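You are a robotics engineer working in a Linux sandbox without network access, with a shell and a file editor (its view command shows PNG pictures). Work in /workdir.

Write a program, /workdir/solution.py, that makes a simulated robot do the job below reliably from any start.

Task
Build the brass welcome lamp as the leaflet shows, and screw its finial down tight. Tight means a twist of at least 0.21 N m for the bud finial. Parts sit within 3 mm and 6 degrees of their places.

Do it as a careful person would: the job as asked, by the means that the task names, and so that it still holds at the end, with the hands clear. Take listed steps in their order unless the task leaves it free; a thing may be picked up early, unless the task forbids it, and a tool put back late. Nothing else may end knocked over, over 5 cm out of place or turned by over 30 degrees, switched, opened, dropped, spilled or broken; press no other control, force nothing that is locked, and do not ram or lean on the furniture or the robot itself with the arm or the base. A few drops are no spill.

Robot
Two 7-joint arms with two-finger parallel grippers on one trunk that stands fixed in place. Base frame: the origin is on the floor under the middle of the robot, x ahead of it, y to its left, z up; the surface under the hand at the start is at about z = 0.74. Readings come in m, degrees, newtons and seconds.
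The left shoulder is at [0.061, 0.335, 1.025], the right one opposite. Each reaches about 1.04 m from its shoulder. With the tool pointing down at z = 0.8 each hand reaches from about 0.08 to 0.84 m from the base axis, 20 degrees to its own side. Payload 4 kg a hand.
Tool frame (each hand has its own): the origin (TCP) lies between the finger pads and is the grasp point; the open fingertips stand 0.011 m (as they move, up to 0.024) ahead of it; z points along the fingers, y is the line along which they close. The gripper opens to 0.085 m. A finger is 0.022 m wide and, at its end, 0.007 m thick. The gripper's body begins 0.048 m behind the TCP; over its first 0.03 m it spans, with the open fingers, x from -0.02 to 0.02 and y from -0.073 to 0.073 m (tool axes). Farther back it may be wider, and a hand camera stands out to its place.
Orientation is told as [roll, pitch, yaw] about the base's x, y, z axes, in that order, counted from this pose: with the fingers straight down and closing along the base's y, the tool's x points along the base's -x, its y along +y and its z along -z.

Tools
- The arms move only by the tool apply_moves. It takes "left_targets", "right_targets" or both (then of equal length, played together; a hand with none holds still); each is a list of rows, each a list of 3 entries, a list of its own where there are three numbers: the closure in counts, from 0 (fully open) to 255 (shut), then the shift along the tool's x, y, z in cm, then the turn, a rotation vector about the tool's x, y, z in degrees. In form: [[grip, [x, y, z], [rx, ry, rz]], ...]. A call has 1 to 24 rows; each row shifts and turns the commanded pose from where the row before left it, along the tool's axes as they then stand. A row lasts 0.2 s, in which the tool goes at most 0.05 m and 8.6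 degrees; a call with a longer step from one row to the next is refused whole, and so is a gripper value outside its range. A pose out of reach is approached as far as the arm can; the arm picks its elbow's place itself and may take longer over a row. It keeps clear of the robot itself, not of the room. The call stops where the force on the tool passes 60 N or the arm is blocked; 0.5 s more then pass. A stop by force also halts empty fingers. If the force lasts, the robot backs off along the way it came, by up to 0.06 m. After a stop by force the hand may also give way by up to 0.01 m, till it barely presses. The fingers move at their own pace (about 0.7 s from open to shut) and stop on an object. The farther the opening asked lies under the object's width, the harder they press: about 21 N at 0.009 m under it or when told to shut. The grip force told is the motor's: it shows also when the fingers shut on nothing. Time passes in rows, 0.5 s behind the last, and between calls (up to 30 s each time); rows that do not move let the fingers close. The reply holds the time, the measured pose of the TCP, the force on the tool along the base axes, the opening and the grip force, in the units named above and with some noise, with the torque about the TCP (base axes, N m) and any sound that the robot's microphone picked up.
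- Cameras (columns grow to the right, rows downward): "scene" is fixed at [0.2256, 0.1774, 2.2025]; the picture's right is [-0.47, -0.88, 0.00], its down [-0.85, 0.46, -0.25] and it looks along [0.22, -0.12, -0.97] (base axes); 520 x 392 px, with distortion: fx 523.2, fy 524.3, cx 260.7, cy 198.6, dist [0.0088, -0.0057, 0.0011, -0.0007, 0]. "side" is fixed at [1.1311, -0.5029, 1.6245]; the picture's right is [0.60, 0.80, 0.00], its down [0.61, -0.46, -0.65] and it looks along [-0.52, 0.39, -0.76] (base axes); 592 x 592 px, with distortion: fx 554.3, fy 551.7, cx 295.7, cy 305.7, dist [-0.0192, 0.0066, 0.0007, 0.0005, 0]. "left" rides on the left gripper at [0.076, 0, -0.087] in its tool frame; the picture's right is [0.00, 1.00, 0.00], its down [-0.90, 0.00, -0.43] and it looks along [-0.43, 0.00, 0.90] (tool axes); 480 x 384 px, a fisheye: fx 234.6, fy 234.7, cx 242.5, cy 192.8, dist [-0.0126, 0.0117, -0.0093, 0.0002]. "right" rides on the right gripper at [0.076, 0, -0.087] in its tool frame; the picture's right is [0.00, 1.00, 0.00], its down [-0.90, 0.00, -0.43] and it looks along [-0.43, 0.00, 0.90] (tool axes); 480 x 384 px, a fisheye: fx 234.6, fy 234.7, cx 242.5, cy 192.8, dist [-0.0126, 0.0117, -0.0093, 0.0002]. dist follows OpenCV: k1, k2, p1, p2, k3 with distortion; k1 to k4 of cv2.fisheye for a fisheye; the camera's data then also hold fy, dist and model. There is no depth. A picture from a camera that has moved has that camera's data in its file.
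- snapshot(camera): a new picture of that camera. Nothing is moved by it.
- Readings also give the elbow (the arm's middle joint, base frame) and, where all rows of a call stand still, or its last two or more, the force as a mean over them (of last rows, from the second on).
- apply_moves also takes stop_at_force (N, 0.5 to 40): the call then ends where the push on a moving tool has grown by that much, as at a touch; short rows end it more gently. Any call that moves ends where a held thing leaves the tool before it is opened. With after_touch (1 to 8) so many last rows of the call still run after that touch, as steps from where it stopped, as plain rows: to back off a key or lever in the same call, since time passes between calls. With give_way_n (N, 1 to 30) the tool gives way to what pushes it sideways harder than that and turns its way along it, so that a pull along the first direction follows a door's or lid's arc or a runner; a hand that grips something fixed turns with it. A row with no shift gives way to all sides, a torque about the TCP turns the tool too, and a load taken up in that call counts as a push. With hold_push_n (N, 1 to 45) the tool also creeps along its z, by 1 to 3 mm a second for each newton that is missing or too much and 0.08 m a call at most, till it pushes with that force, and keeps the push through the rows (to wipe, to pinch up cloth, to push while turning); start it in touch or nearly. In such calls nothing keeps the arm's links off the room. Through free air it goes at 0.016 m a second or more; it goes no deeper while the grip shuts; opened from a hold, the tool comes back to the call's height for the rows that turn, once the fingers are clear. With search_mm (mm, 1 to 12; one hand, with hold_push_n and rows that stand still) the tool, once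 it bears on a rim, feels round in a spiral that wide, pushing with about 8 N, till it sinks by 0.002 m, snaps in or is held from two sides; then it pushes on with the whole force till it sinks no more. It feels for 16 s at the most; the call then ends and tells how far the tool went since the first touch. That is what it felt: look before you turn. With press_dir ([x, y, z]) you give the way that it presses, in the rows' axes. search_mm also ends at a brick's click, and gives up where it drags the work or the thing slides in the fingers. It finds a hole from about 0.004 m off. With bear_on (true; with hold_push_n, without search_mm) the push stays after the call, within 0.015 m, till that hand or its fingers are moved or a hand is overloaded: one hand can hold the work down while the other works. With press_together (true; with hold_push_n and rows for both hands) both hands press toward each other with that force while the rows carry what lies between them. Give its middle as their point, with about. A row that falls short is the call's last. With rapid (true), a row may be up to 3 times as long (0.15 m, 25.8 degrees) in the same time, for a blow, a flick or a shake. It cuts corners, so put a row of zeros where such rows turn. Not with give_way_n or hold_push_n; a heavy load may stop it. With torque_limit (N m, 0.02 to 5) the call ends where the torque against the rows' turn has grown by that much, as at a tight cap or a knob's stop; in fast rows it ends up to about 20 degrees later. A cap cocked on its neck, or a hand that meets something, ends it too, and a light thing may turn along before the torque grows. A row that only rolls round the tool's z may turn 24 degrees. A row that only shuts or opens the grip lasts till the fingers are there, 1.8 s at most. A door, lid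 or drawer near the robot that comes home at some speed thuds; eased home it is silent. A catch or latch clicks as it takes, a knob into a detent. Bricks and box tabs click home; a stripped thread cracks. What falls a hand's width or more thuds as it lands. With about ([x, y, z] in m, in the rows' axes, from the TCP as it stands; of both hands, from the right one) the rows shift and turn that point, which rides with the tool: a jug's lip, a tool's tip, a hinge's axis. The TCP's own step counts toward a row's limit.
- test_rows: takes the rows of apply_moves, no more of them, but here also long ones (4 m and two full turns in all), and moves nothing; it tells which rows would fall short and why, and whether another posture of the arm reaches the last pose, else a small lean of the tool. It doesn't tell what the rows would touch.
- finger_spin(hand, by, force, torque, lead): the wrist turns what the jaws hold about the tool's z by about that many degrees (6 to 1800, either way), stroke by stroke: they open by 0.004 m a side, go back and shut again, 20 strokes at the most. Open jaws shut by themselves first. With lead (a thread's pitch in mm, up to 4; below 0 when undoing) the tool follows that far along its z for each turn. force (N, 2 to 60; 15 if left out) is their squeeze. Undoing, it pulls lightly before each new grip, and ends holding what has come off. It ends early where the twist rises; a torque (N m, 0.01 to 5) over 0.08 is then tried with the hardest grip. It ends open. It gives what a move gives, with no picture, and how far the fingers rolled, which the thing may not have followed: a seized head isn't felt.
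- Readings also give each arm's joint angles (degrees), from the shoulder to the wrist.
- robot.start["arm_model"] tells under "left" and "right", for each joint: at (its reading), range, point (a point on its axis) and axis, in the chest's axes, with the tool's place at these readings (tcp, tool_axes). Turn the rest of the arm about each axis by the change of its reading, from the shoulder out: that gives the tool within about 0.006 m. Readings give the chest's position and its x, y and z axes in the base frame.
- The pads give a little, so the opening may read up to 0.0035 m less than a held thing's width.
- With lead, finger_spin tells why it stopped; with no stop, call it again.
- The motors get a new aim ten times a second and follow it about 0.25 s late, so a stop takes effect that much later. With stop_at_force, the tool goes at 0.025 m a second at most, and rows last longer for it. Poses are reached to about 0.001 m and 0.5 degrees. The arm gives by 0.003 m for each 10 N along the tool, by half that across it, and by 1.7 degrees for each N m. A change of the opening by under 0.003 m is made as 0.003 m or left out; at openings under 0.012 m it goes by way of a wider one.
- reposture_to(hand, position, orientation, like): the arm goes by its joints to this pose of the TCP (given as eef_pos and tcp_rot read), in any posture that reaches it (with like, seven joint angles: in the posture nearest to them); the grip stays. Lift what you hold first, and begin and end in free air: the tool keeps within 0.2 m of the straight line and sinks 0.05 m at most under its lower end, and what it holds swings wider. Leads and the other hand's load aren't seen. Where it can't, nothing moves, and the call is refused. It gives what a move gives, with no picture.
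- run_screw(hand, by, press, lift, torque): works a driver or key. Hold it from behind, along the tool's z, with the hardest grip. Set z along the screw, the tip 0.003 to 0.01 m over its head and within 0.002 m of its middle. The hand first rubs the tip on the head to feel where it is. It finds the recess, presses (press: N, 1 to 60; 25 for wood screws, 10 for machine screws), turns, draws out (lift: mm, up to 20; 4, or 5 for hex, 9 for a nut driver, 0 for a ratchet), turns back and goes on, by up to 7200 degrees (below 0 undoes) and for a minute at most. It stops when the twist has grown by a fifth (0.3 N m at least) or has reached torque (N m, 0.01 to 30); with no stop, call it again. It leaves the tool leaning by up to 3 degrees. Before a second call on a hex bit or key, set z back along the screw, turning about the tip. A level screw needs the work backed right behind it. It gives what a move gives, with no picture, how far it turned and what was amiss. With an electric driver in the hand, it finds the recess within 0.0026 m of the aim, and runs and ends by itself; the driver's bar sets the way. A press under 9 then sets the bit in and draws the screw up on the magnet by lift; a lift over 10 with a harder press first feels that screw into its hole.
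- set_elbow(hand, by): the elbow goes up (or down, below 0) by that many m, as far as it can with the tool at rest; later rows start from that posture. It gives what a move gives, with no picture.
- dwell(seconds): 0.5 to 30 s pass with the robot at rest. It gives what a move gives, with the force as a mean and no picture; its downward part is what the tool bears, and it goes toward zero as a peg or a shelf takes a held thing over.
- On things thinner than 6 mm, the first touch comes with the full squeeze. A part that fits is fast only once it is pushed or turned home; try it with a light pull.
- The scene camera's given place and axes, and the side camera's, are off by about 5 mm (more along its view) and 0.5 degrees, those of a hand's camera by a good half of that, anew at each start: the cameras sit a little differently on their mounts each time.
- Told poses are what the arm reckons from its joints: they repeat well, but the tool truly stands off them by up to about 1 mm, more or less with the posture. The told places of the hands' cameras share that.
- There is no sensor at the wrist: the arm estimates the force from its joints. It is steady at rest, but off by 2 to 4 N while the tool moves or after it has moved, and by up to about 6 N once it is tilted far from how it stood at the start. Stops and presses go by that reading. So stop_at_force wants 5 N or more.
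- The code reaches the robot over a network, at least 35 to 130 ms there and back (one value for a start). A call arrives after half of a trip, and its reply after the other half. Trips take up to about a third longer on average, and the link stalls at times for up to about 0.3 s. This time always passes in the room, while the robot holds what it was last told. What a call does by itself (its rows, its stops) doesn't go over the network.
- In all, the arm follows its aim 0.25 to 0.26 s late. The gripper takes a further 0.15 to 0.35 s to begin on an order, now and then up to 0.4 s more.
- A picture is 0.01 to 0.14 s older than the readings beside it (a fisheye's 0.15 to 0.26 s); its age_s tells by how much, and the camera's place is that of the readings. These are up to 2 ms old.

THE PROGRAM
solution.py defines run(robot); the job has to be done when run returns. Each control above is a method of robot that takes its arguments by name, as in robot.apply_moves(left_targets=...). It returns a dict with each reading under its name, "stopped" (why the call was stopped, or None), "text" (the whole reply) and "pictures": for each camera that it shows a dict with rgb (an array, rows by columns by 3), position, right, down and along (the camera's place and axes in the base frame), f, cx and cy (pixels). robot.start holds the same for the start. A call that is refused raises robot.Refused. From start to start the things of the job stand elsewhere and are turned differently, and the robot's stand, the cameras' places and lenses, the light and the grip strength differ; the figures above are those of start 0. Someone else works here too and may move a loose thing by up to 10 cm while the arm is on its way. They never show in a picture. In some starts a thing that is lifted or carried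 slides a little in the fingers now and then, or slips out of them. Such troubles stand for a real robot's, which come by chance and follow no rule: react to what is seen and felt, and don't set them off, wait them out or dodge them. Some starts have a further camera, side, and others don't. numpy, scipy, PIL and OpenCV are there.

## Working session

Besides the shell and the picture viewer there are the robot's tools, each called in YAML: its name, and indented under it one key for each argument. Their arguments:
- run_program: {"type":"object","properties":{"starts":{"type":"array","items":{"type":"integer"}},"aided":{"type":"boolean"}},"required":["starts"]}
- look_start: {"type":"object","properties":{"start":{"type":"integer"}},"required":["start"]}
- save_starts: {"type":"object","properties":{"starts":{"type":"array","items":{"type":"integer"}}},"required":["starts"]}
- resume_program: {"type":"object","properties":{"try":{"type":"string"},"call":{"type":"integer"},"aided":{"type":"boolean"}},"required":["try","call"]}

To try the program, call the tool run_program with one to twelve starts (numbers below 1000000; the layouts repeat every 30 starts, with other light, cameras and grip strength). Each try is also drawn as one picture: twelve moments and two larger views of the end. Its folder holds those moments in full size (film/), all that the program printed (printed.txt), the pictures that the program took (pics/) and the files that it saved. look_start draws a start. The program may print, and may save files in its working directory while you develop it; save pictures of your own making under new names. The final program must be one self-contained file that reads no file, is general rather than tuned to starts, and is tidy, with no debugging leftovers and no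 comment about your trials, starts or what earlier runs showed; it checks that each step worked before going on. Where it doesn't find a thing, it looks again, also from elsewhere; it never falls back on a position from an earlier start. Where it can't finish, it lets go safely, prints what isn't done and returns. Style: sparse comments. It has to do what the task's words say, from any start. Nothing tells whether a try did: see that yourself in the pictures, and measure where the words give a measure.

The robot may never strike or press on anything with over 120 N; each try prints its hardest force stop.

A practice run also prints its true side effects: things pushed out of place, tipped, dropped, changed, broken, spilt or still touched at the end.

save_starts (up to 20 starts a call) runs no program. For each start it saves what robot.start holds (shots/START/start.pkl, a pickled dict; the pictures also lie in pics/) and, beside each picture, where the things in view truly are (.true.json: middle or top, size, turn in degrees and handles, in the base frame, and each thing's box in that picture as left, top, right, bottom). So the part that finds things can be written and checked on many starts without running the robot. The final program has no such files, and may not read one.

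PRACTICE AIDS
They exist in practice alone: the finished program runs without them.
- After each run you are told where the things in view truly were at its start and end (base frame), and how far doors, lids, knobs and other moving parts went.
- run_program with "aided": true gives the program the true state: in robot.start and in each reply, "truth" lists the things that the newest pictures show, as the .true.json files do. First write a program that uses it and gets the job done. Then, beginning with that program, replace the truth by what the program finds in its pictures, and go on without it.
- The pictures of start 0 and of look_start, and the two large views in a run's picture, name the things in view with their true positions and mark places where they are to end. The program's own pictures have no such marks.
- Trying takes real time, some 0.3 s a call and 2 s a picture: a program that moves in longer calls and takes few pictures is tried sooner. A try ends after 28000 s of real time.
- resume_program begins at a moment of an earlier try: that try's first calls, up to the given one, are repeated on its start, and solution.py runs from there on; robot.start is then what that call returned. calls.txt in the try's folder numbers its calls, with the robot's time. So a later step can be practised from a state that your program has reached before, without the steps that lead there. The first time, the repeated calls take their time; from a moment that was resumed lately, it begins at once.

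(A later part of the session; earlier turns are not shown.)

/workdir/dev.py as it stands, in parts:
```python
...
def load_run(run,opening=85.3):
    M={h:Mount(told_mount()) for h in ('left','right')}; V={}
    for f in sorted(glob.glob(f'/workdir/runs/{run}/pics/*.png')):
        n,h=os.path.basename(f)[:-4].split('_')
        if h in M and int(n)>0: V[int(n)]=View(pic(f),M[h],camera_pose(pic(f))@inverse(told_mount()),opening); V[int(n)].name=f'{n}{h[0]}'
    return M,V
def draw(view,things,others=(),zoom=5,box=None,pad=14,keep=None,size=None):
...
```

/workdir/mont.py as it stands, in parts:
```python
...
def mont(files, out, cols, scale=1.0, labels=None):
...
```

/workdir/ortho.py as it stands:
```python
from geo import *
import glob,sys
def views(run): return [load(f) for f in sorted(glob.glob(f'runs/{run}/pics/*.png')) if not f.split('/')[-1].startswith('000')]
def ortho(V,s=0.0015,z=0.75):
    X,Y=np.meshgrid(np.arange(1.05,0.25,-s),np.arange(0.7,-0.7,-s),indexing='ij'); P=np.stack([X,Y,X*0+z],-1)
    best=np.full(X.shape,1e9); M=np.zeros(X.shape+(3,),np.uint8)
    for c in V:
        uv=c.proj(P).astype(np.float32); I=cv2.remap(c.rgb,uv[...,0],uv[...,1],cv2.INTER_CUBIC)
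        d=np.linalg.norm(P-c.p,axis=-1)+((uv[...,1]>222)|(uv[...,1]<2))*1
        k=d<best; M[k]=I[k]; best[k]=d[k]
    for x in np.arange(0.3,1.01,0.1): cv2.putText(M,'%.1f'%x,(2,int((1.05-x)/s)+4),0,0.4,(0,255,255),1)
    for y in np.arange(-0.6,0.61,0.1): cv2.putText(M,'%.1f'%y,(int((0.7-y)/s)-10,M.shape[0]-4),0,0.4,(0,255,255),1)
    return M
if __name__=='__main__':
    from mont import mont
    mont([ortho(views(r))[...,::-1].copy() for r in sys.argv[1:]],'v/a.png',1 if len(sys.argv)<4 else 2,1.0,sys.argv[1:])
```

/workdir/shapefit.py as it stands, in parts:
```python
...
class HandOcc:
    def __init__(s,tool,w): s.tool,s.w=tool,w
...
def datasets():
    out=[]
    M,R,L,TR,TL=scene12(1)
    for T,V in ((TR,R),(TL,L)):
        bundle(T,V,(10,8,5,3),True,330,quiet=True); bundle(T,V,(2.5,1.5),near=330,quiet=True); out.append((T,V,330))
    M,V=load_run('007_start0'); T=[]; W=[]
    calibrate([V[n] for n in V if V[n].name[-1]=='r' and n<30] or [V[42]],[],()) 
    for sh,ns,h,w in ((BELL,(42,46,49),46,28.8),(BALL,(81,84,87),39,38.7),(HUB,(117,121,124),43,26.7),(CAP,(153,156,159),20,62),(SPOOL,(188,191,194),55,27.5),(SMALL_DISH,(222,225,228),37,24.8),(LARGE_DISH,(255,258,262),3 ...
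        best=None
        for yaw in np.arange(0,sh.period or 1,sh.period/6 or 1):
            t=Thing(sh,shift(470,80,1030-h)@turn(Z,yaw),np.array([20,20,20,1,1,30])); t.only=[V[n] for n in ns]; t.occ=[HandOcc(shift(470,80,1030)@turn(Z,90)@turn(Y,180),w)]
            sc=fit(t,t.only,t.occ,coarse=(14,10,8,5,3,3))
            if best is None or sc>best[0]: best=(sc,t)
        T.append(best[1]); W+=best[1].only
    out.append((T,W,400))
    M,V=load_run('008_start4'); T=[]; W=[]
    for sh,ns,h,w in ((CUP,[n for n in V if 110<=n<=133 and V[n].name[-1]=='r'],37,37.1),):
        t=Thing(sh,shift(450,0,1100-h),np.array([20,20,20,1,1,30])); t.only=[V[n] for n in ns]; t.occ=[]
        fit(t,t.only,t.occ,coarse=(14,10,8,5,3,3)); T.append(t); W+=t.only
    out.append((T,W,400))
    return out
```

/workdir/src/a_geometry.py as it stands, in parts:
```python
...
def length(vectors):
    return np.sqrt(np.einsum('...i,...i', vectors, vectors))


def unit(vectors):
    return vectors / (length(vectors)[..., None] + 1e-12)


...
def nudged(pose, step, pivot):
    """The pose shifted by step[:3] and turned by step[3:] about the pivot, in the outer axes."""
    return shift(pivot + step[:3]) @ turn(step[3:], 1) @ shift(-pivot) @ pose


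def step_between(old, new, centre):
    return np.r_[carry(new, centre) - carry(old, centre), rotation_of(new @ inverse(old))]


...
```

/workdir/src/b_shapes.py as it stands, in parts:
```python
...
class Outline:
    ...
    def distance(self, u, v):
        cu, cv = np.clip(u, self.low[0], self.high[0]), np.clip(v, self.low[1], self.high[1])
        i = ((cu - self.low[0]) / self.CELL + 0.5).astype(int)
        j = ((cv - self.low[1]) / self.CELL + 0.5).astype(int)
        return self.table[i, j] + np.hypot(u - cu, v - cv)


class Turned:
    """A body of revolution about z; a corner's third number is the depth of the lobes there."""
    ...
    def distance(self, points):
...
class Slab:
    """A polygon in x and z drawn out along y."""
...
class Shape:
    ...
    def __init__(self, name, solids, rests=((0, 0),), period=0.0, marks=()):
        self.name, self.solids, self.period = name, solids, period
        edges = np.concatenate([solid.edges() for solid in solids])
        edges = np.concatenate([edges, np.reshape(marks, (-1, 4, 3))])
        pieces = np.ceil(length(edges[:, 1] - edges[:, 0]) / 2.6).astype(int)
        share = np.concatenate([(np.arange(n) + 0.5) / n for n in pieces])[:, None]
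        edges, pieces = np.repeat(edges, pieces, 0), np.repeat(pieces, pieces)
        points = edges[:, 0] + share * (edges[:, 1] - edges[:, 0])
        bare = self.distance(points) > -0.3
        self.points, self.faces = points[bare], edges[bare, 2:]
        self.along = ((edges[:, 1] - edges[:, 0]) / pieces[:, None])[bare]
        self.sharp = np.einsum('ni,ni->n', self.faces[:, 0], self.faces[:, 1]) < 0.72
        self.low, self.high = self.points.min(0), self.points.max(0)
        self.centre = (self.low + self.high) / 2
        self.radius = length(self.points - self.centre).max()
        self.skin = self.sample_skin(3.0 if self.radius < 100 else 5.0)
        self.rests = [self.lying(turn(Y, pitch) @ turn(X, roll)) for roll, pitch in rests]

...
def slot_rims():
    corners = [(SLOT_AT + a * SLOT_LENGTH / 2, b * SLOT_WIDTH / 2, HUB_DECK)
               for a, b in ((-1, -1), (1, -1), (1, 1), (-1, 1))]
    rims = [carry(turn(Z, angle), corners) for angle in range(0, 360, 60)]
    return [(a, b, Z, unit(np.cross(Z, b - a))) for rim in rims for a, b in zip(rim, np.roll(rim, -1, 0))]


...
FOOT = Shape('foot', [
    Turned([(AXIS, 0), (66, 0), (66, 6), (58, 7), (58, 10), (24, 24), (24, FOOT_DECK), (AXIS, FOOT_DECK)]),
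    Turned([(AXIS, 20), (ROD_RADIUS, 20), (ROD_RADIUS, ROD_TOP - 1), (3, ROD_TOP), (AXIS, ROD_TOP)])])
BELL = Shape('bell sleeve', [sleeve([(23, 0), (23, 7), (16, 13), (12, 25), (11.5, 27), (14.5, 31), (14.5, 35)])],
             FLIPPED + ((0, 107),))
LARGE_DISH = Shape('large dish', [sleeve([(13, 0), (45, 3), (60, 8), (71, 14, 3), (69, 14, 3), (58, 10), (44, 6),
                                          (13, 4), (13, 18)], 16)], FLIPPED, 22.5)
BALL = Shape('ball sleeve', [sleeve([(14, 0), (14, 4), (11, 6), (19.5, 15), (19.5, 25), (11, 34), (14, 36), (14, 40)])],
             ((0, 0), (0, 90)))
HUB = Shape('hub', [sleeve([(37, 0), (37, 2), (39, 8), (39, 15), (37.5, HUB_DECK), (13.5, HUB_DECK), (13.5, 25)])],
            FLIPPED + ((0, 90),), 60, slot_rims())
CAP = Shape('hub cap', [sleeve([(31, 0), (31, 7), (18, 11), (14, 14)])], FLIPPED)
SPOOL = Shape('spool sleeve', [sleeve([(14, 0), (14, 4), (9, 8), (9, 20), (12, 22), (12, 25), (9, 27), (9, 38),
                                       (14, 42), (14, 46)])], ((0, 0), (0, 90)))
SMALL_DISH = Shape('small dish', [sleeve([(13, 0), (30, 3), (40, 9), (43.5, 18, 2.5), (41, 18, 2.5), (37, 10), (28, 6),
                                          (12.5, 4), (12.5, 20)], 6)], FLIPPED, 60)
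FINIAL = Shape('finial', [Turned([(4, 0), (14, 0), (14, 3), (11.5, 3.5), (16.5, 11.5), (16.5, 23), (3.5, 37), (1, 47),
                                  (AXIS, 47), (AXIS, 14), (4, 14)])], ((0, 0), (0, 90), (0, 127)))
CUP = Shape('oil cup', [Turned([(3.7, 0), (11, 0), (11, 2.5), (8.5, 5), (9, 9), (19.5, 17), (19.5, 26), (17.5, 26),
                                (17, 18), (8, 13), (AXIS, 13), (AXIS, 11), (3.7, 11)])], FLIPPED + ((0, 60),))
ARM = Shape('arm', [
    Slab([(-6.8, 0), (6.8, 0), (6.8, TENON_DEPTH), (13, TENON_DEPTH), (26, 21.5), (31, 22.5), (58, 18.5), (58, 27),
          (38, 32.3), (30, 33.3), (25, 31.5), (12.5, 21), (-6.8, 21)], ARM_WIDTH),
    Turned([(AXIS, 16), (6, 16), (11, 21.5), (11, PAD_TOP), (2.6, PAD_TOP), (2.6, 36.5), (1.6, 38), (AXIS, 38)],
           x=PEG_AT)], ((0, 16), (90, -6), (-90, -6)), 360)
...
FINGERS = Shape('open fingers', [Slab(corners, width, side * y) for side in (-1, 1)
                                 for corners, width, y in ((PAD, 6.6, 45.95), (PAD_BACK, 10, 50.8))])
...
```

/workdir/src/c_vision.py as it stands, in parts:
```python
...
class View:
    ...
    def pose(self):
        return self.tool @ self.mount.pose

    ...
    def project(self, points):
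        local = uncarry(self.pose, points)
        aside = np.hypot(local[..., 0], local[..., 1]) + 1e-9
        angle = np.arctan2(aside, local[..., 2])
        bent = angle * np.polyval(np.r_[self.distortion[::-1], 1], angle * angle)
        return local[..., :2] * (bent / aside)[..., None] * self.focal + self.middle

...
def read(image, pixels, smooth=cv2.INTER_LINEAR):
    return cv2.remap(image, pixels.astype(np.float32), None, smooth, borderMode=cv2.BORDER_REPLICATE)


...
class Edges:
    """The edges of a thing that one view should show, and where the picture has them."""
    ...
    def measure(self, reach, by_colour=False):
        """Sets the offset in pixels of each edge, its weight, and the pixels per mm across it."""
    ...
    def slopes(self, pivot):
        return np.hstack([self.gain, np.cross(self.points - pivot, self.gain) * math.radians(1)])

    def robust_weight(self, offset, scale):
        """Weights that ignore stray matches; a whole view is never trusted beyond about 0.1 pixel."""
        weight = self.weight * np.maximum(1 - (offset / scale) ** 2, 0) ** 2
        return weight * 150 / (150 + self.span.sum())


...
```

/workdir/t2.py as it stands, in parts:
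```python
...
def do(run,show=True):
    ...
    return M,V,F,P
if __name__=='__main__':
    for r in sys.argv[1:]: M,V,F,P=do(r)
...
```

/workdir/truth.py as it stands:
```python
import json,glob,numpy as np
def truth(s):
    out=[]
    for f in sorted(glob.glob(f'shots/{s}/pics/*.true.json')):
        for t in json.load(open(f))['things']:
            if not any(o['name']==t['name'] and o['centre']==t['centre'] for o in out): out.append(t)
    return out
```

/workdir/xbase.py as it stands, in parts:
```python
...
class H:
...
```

View /workdir/v/a.png

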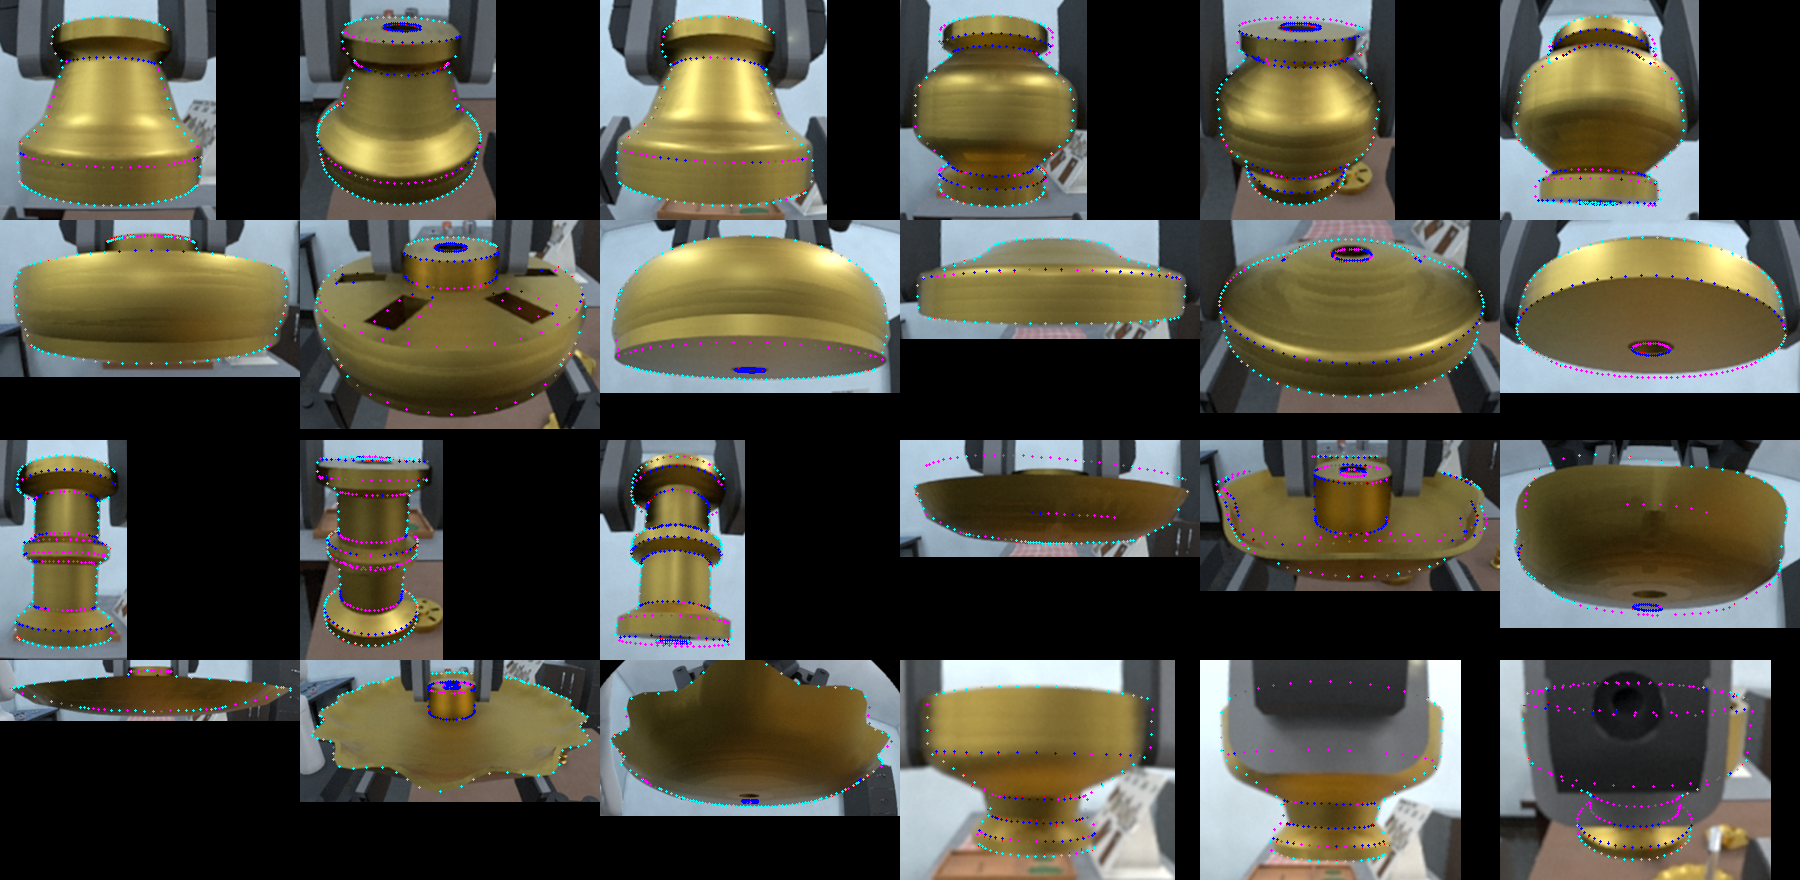

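```bash
cd /workdir; sed -i 's/self.faces\[:, 1\]) < 0.72/self.faces[:, 1]) < 0.55/' src/b_shapes.py; cat >> shapefit.py <<'E'

def params(sh):
    out=[]
    for si,s in enumerate(sh.solids):
        if isinstance(s,Turned):
            for k,(r,z,a) in enumerate(s.profile):
                if r>0.02: out.append((si,k,0))
                if z!=0: out.append((si,k,1))
                if a: out.append((si,k,2))
            if s.x: out.append((si,'x',0))
        else:
            for k,c in enumerate(s.outline.corners):
                out.append((si,k,0))
                if c[1]!=0: out.append((si,k,1))
            out.append((si,'w',0))
            if s.y: out.append((si,'y',0))
    return out
def dpoints(sh,P):
    PR=params(sh); D=np.zeros((len(P),len(PR),3)); own=np.argmin([np.abs(s.distance(P)) for s in sh.solids],0)
    for si,s in enumerate(sh.solids):
        I=np.flatnonzero(own==si); p=P[I]
        if not len(I): continue
        if isinstance(s,Turned):
            th=np.arctan2(p[:,1],p[:,0]-s.x); cs=np.cos(s.lobes*th); q=np.c_[np.hypot(p[:,0]-s.x,p[:,1]),p[:,2]]
            C=np.stack([s.profile[:,0]+s.profile[:,2]*cs[:,None],np.broadcast_to(s.profile[:,1],(len(p),len(s.profile)))],-1); e0=np.c_[np.cos(th),np.sin(th),0*th]
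        else:
            q=p[:,[0,2]]; C=np.broadcast_to(s.outline.corners,(len(p),)+s.outline.corners.shape); e0=np.broadcast_to(X,p.shape); cs=None
        S=np.roll(C,-1,1)-C; o=q[:,None]-C; t=np.clip((o*S).sum(-1)/((S*S).sum(-1)+1e-9),0,1); k=length(o-t[...,None]*S).argmin(1); t=t[np.arange(len(p)),k]; n=C.shape[1]
        for j,(sj,kk,c) in enumerate(PR):
            if sj!=si: continue
            if kk=='x': D[I,j]=X
            elif kk=='y': D[I,j]=Y
            elif kk=='w': D[I,j]=Y*((p[:,1]-s.y)/s.width)[:,None]
            else:
                w=(k==kk)*(1-t)+((k+1)%n==kk)*t
                D[I,j]=w[:,None]*(e0 if c==0 else Z if c==1 else e0*cs[:,None])
    return D
def update(sh,x):
    PR=params(sh); new=[]
    for si,s in enumerate(sh.solids):
        C=(s.profile if isinstance(s,Turned) else s.outline.corners).copy(); ex={'x':0,'y':0,'w':0}
        for (sj,k,c),d in zip(PR,x):
            if sj==si:
                if isinstance(k,str): ex[k]=d
                else: C[k,c]+=d
        new.append(Turned(C,s.lobes,s.x+ex['x']) if isinstance(s,Turned) else Slab(C,s.width+ex['w'],s.y+ex['y']))
    rests=sh.rests; sh.__init__(sh.name,new,period=sh.period,marks=slot_rims() if sh is HUB else ()); sh.rests=rests
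def show(sh,sig=None):
    print(sh.name)
    for s in sh.solids:
        C=s.profile if isinstance(s,Turned) else s.outline.corners
        print('  ',[tuple(float(round(v,1)) for v in c[:3 if len(c)>2 and c[2] else 2]) for c in C],round(getattr(s,'x',0) or getattr(s,'width',0),2),round(getattr(s,'y',0),2))
def refine(B,shapes,reaches,view_sigma=0.25,sigma=0.7):
    cols={}; n=0; sp=[]
    def add(key,s):
        nonlocal n
        if key not in cols: cols[key]=n+np.arange(len(s)); n+=len(s); sp.append(np.array(s,float))
    for sh in shapes: add(sh,[sigma]*len(params(sh)))
    for T,V,near in B:
        for t in T: add(t,t.spread); t.prior=getattr(t,'prior',t.pose)
        for v in V:
            add(v,[view_sigma if v.opening is not None else 0.001]*3); add(v.mount,MOUNT_SPREAD); v.tool0=getattr(v,'tool0',v.tool.copy())
    sp=np.concatenate(sp); total=np.zeros(n)
    for reach in reaches:
        rows=[]
        for T,V,near in B:
            for t in T:
                for v in getattr(t,'only',V):
                    if length(t.centre-v.eye)>near or (v.opening is None)!=(t.shape is FINGERS): continue
                    e=Edges(t,v,getattr(t,'occ',[o for o in T if o.shape is not FINGERS]),t.shape is not FINGERS,getattr(t,'keep',None)); e.measure(reach,t.shape is FINGERS)
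                    if not len(e.index): continue
                    R=v.tool[:3,:3]; s=-e.slopes(v.eye); J=[e.slopes(t.centre),s[:,:3]@R,s[:,3:]@R,-e.gain]; idx=[cols[t],cols[v.mount],cols[v]]
                    if t.shape in shapes: J.append(np.einsum('npi,ni->np',dpoints(t.shape,t.shape.points[e.index]),e.gain@t.pose[:3,:3])); idx.append(cols[t.shape])
                    rows.append((e,np.hstack(J),np.concatenate(idx)))
        pull=np.zeros(n)
        for key,c in cols.items():
            if isinstance(key,Thing): pull[c]=step_between(key.pose,key.prior,key.shape.centre)
            elif isinstance(key,Mount): pull[c]=step_between(key.pose,key.told,np.zeros(3))
            elif isinstance(key,View): pull[c]=key.tool0[:3,3]-key.tool[:3,3]
            else: pull[c]=-total[c]*0.5
        x=np.zeros(n)
        for sc in np.array([2,1.3,0.9,0.7])*reach:
            A=np.diag(sp**-2.); b=pull/sp**2; ss=sw=0
            for e,J,idx in rows:
                r=e.offset-J@x[idx]; w=e.robust_weight(r,max(sc,1)); A[np.ix_(idx,idx)]+=(J.T*w)@J; b[idx]+=(J.T*w)@e.offset; ss+=w@r**2; sw+=w.sum()
            x=np.linalg.solve(A,b)
        total+=x
        for key,c in cols.items():
            if isinstance(key,Thing): key.pose=nudged(key.pose,x[c],key.centre)
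            elif isinstance(key,Mount): key.pose=nudged(key.pose,x[c],key.pose[:3,3])
            elif isinstance(key,View): key.tool[:3,3]+=x[c]
        for sh in shapes: update(sh,x[cols[sh]])
        print('reach',reach,'rms %.3f w %.0f'%((ss/sw)**.5,sw),end='; ')
    print()
E
cat > t3.py <<'E'
from devfit import *
import shapefit
B=shapefit.datasets()
B[3][0][0].only=[v for v in B[3][0][0].only][:1]
S=[BELL,BALL,HUB,CAP,SPOOL,SMALL_DISH,LARGE_DISH,CUP,ARM,FINIAL,FOOT]
shapefit.refine(B,[],(6,4,3),1.0)
shapefit.refine(B,S,(8,6,5,4,3,3,2,2,1.5,1.5),0.5,1.0)
for s in S: shapefit.show(s)
ims=[]
for T,V,_ in B[2:]:
    for t in T:
        vs=getattr(t,'only',V)
        ims+= [draw(v,[t],getattr(t,'occ',[]),size=(300,220)) for v in vs[:3]]
ims+=[draw(B[0][1][k],[B[0][0][2]],size=(300,220)) for k in (7,8)]
mont(ims,'v/a.png',6)
E
python3 t3.py
```

```text
reach 6 rms 0.954 w 6639; reach 4 rms 0.696 w 6238; reach 3 rms 0.553 w 5946; 
reach 8 rms 1.042 w 7322; reach 6 rms 0.823 w 7173; reach 5 rms 0.695 w 7085; reach 4 rms 0.565 w 6820; reach 3 rms 0.434 w 6869; reach 3 rms 0.422 w 6955; reach 2 rms 0.325 w 6388; reach 2 rms 0.319 w 6184; reach 1.5 rms 0.261 w 5957; reach 1.5 rms 0.259 w 5804; 
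bell sleeve
   [(4.5, 0.0), (22.7, 0.0), (22.7, 8.7), (16.7, 14.0), (12.3, 26.3), (10.6, 26.8), (14.2, 30.6), (15.0, 34.4), (4.2, 34.5)] 0 0
ball sleeve
   [(5.1, 0.0), (13.3, 0.0), (13.4, 4.1), (8.9, 4.9), (19.1, 13.4), (19.5, 26.8), (10.4, 34.6), (13.1, 36.6), (13.3, 40.7), (4.5, 40.7)] 0 0
hub
   [(5.0, 0.0), (38.0, 0.0), (38.1, 2.1), (39.7, 6.7), (39.5, 14.2), (38.0, 17.1), (14.0, 17.2), (14.0, 25.0), (4.2, 25.1)] 0 0
hub cap
   [(5.6, 0.0), (32.1, 0.0), (31.8, 7.7), (17.7, 10.9), (13.8, 13.8), (4.4, 13.9)] 0 0
spool sleeve
   [(5.4, 0.0), (14.1, 0.0), (14.3, 4.1), (9.1, 7.2), (9.2, 19.6), (11.2, 20.7), (12.3, 24.5), (9.1, 26.6), (9.1, 38.6), (12.2, 40.8), (14.4, 45.9), (4.5, 45.9)] 0 0
small dish
   [(8.5, 0.0), (11.6, 0.0), (30.7, 3.0), (40.0, 8.5), (43.9, 15.9, 2.1), (41.8, 16.2, 2.0), (37.0, 10.0), (28.0, 6.0), (12.9, 4.6), (13.1, 20.9), (5.3, 18.4)] 0 0
large dish
   [(5.1, 0.0), (13.0, 0.0), (47.7, 1.5), (60.1, 5.3), (71.3, 14.0, 3.2), (68.6, 14.0, 2.7), (58.0, 10.0), (44.0, 6.0), (13.2, 3.5), (13.3, 20.0), (4.9, 18.0)] 0 0
oil cup
   [(3.7, 0.0), (7.6, 0.0), (10.8, 1.8), (7.7, 5.3), (8.4, 9.1), (17.1, 18.3), (19.6, 25.2), (19.6, 25.5), (17.7, 14.1), (8.0, 13.0), (0.0, 13.0), (0.0, 11.0), (3.7, 11.0)] 0 0
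arm
   [(-7.0, 0.0), (6.6, 0.0), (7.1, 13.4), (12.6, 13.2), (26.4, 21.6), (31.6, 23.5), (57.8, 17.8), (57.8, 26.2), (38.9, 32.2), (29.4, 33.5), (25.7, 31.9), (13.0, 20.7), (-7.1, 20.7)] 6.45 0.0
   [(0.0, 16.6), (6.1, 17.3), (8.7, 22.4), (11.0, 28.0), (3.0, 28.2), (1.9, 36.4), (1.1, 36.5), (0.0, 36.9)] 61.88 0
finial
   [(4.1, 0.0), (14.2, 0.0), (14.1, 3.2), (9.8, 2.0), (16.1, 12.4), (15.7, 23.1), (4.2, 37.7), (0.7, 48.0), (0.0, 47.2), (0.0, 14.0), (4.0, 14.0)] 0 0
foot
   [(0.0, 0.0), (62.2, 0.0), (66.9, 4.3), (58.9, 6.7), (60.5, 8.9), (23.9, 24.9), (26.0, 26.9), (0.0, 28.0)] 0 0
   [(0.0, 20.0), (4.1, 20.0), (3.8, 235.0), (3.0, 236.0), (0.0, 236.0)] 0 0
```

View /workdir/v/a.png

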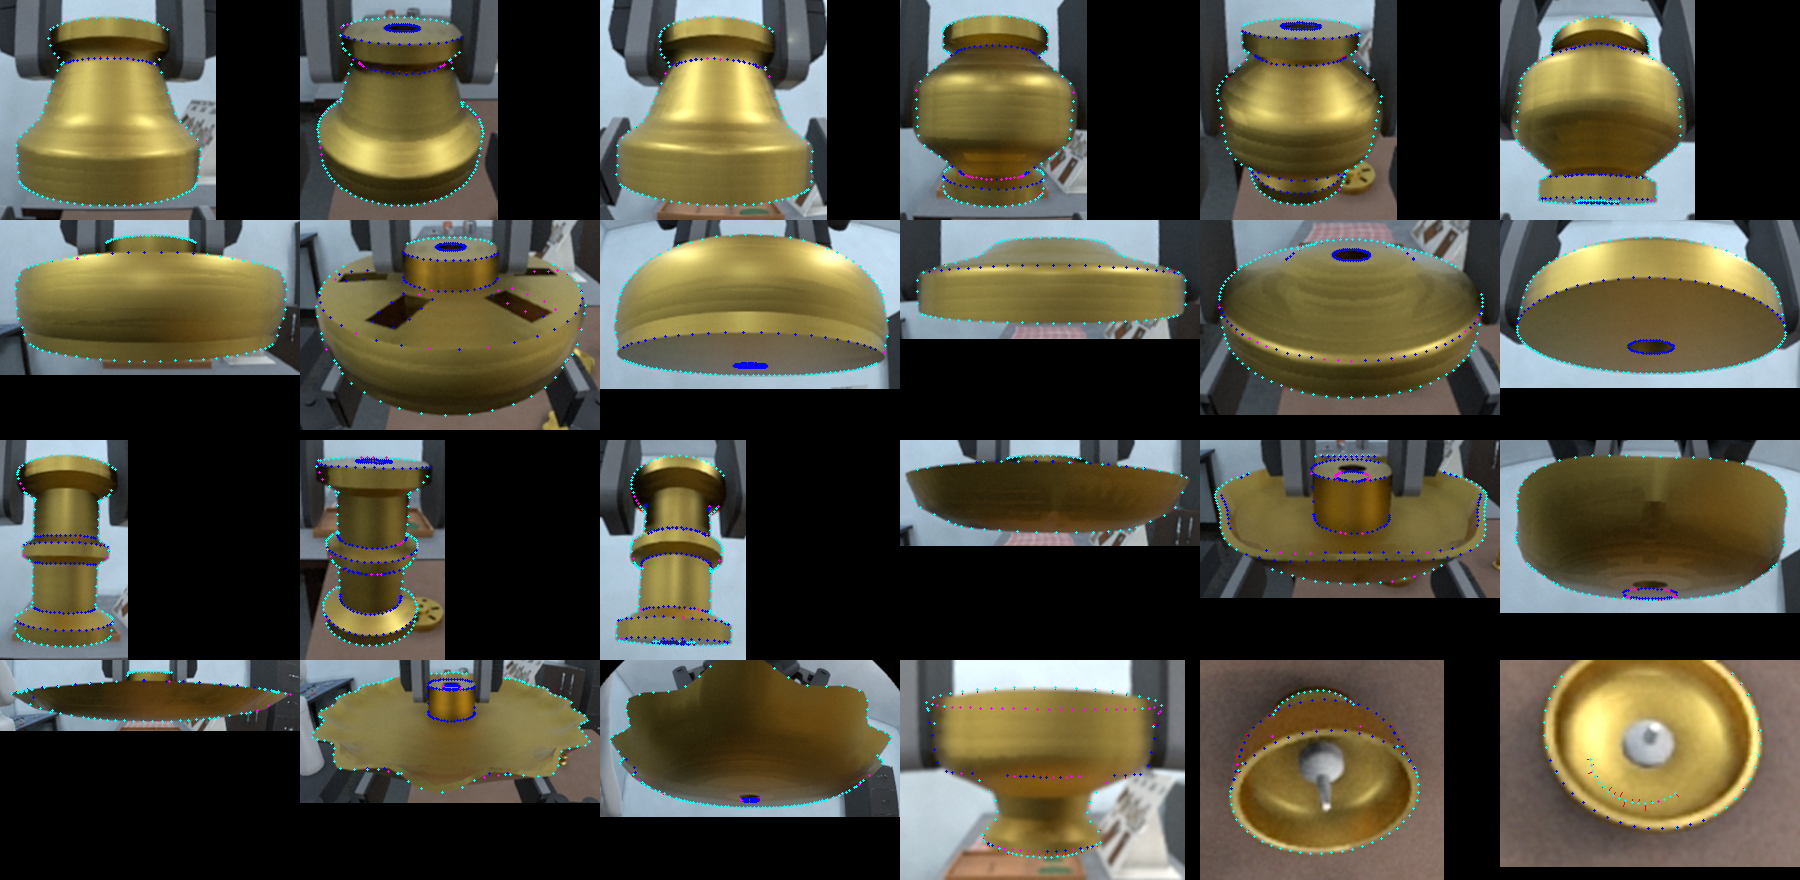

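```bash
cd /workdir; python3 - <<'E'
s=open('src/b_shapes.py').read()
s=s.replace("[(23, 0), (23, 7), (16, 13), (12, 25), (11.5, 27), (14.5, 31), (14.5, 35)]","[(22.8, 0), (22.8, 8.7), (16.7, 14), (11.3, 27), (14.6, 30.6), (14.6, 34.7)]")
s=s.replace("[(14, 0), (14, 4), (11, 6), (19.5, 15), (19.5, 25), (11, 34), (14, 36), (14, 40)]","[(13.3, 0), (13.3, 4), (10.3, 5.8), (19.4, 13.6), (19.4, 26.6), (10.3, 34.4), (13.3, 36.2),\n                                     (13.3, 40.2)]")
s=s.replace("(13, 0), (45, 3), (60, 8), (71, 14, 3)","(13, 0), (47, 1.8), (60, 5.5), (71, 14, 3)")
s=s.replace("(13, 0), (30, 3), (40, 9), (43.5, 18, 2.5), (41, 18, 2.5)","(13, 0), (30, 3), (40, 8.5), (43.8, 16, 2.1), (41.8, 16, 2.1)")
s=s.replace("(19.5, 17), (19.5, 26), (17.5, 26),\n                                (17, 18)","(18, 15), (19.3, 24), (17.5, 24),\n                                (16, 16)")
open('src/b_shapes.py','w').write(s)
E
cat > t4.py <<'E'
from t2 import *
from shapefit import HandOcc
def rectv(v,o,W,H,s=0.1,gain=1.3):
    d=unit((o-v.eye)*[1,1,0]); ex=np.cross(d,Z)
    U,Vv=np.meshgrid(np.arange(W[0],W[1],s),np.arange(H[1],H[0],-s)); uv=v.project(o+U[...,None]*ex+Vv[...,None]*Z)
    I=read(v.rgb[...,::-1].copy(),uv,cv2.INTER_CUBIC); I=(255*np.clip(I/255.*gain,0,1)**0.8).astype(np.uint8); J=I.copy()
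    for g in range(int(np.ceil(W[0]/5))*5,int(W[1]),5):
        x=int((g-W[0])/s); cv2.line(J,(x,0),(x,9999),(255,255,0) if g%10==0 else (128,128,0),1)
        if g%10==0: [cv2.putText(K,str(g),(x+2,I.shape[0]-4),0,0.4,(0,0,255),1) for K in (I,J)]
    for g in range(int(np.ceil(H[0]/5))*5,int(H[1]),5):
        y=int((H[1]-g)/s); cv2.line(J,(0,y),(9999,y),(255,255,0) if g%10==0 else (128,128,0),1)
        if g%10==0: [cv2.putText(K,str(g),(2,y-2),0,0.4,(0,0,255),1) for K in (I,J)]
    return cv2.addWeighted(I,0.7,J,0.3,0)
if __name__=='__main__':
    M0,*_=do('011_start0'); M4,V4,F4,P4=do('011_start4')
    pickle.dump({0:{h:m.pose for h,m in M0.items()},4:{h:m.pose for h,m in M4.items()}},open('v/mounts.pkl','wb'))
    ims=[]
    M,V=load_run('007_start0'); M['right'].pose=M0['right'].pose
    for sh,ns,h,w in ((HUB,(117,121,124),43,26.7),(SMALL_DISH,(222,225,228),37,24.8),(LARGE_DISH,(255,258,262),33,26)):
        o=np.array([470,80,1030-h]); print(V[ns[0]].eye-o)
        ims.append(rectv(V[ns[0]],o,(-15,78),(-8,32)))
    M,V=load_run('008_start4'); M['right'].pose=M4['right'].pose
    ns=[n for n in V if 110<=n<=133 and V[n].name[-1]=='r']; print(ns,V[ns[0]].eye-[450,0,1063])
    ims.append(rectv(V[ns[0]],np.array([450,0,1100-37]),(-40,53),(-8,32)))
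    f=[p for p in P4 if p.shape is FOOT][0]; o=f.pose[:3,3]; print(o,V[35].eye-o,V[23].eye-o)
    ims.append(rectv(V[35],o,(-15,78),(-4,36)))
    ims.append(rectv(V[23],o,(-40,53),(205,245)))
    mont(ims,'v/a.png',2)
E
python3 t4.py | cut -c1-400
```

```text
011_start0 20 t 2.3 15.7 1.5 [ 382. -618.] [1057.  582.] [('leaflet', array([ 849., -101.]), -2), ('rack', array([ 511., -310.]), 180)]
  mount [ 0.78 -0.81 -3.04 -0.12 -0.04  0.15] [-0.   -0.23 -0.26  0.01 -0.03 -0.07] -> [ 0.92 -1.13 -3.84 -0.35 -0.01  0.14] [-0.02 -1.24 -0.22 -0.31 -0.1  -0.38]
  bad [('lamp foot', [0.683, -0.118, 0.858], 0, 'oil cup', array([ -46.3, -115.3, -108. ])), ('large drip dish', [0.654, 0.178, 0.749], 0, 'large dish', array([ 0.5, -0.7, -3. ])), ('oil cup', [0.798, 0.048, 0.753], 0, 'finial', array([5.9, 0.5, 2.5]))] missing ['foot'] low [('arm', np.float64(0.64)), ('oil cup', np.float64(0.64)), ('oil cup', np.float64(0.63)), ('oil cup', np.float64(0.63)), ('fi
011_start4 19 t 1.9 11.3 1.5 [ 280. -474.] [1000.  687.] [('leaflet', array([755., 176.]), 4), ('rack', array([ 442., -160.]), -180)]
  mount [ 0.92  3.02 -2.42 -0.16 -0.03  0.02] [ 2.93  0.41 -0.22 -0.06 -0.02  0.09] -> [-1.88  0.78  4.15  0.01 -0.11 -0.24] [ 3.14  0.02 -0.71 -0.13 -0.12 -0.  ]
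  bad [('lamp foot', [0.514, 0.159, 0.858], 0, 'bell sleeve', array([-142.7,   33.4, -101.6])), ('large drip dish', [0.555, 0.37, 0.749], 0, 'large dish', array([-0.6, -0.9,  4.6])), ('lamp arm', [0.44, 0.028, 0.75], 16, 'arm', array([-82.9,  33.4,  -0.6])), ('oil cup', [0.633, -0.338, 0.753], 0, 'oil cup', array([-0.2, -1.4, -2.9])), ('oil cup', [0.749, -0.146, 0.753], 0, 'finial', array([ 7.8,  
[ -0.64 -74.7   12.74]
[ -1.74 -73.91  11.34]
[  -1.84 -101.8     9.55]
[110, 115, 119, 124, 128, 133] [  0.23 -75.27  19.07]Traceback (most recent call last):
  File "/workdir/t4.py", line 25, in <module>
    f=[p for p in P4 if p.shape is FOOT][0]; o=f.pose[:3,3]; print(o,V[35].eye-o,V[23].eye-o)
      ~~~~~~~~~~~~~~~~~~~~~~~~~~~~~~~~~~^^^
IndexError: list index out of range
```

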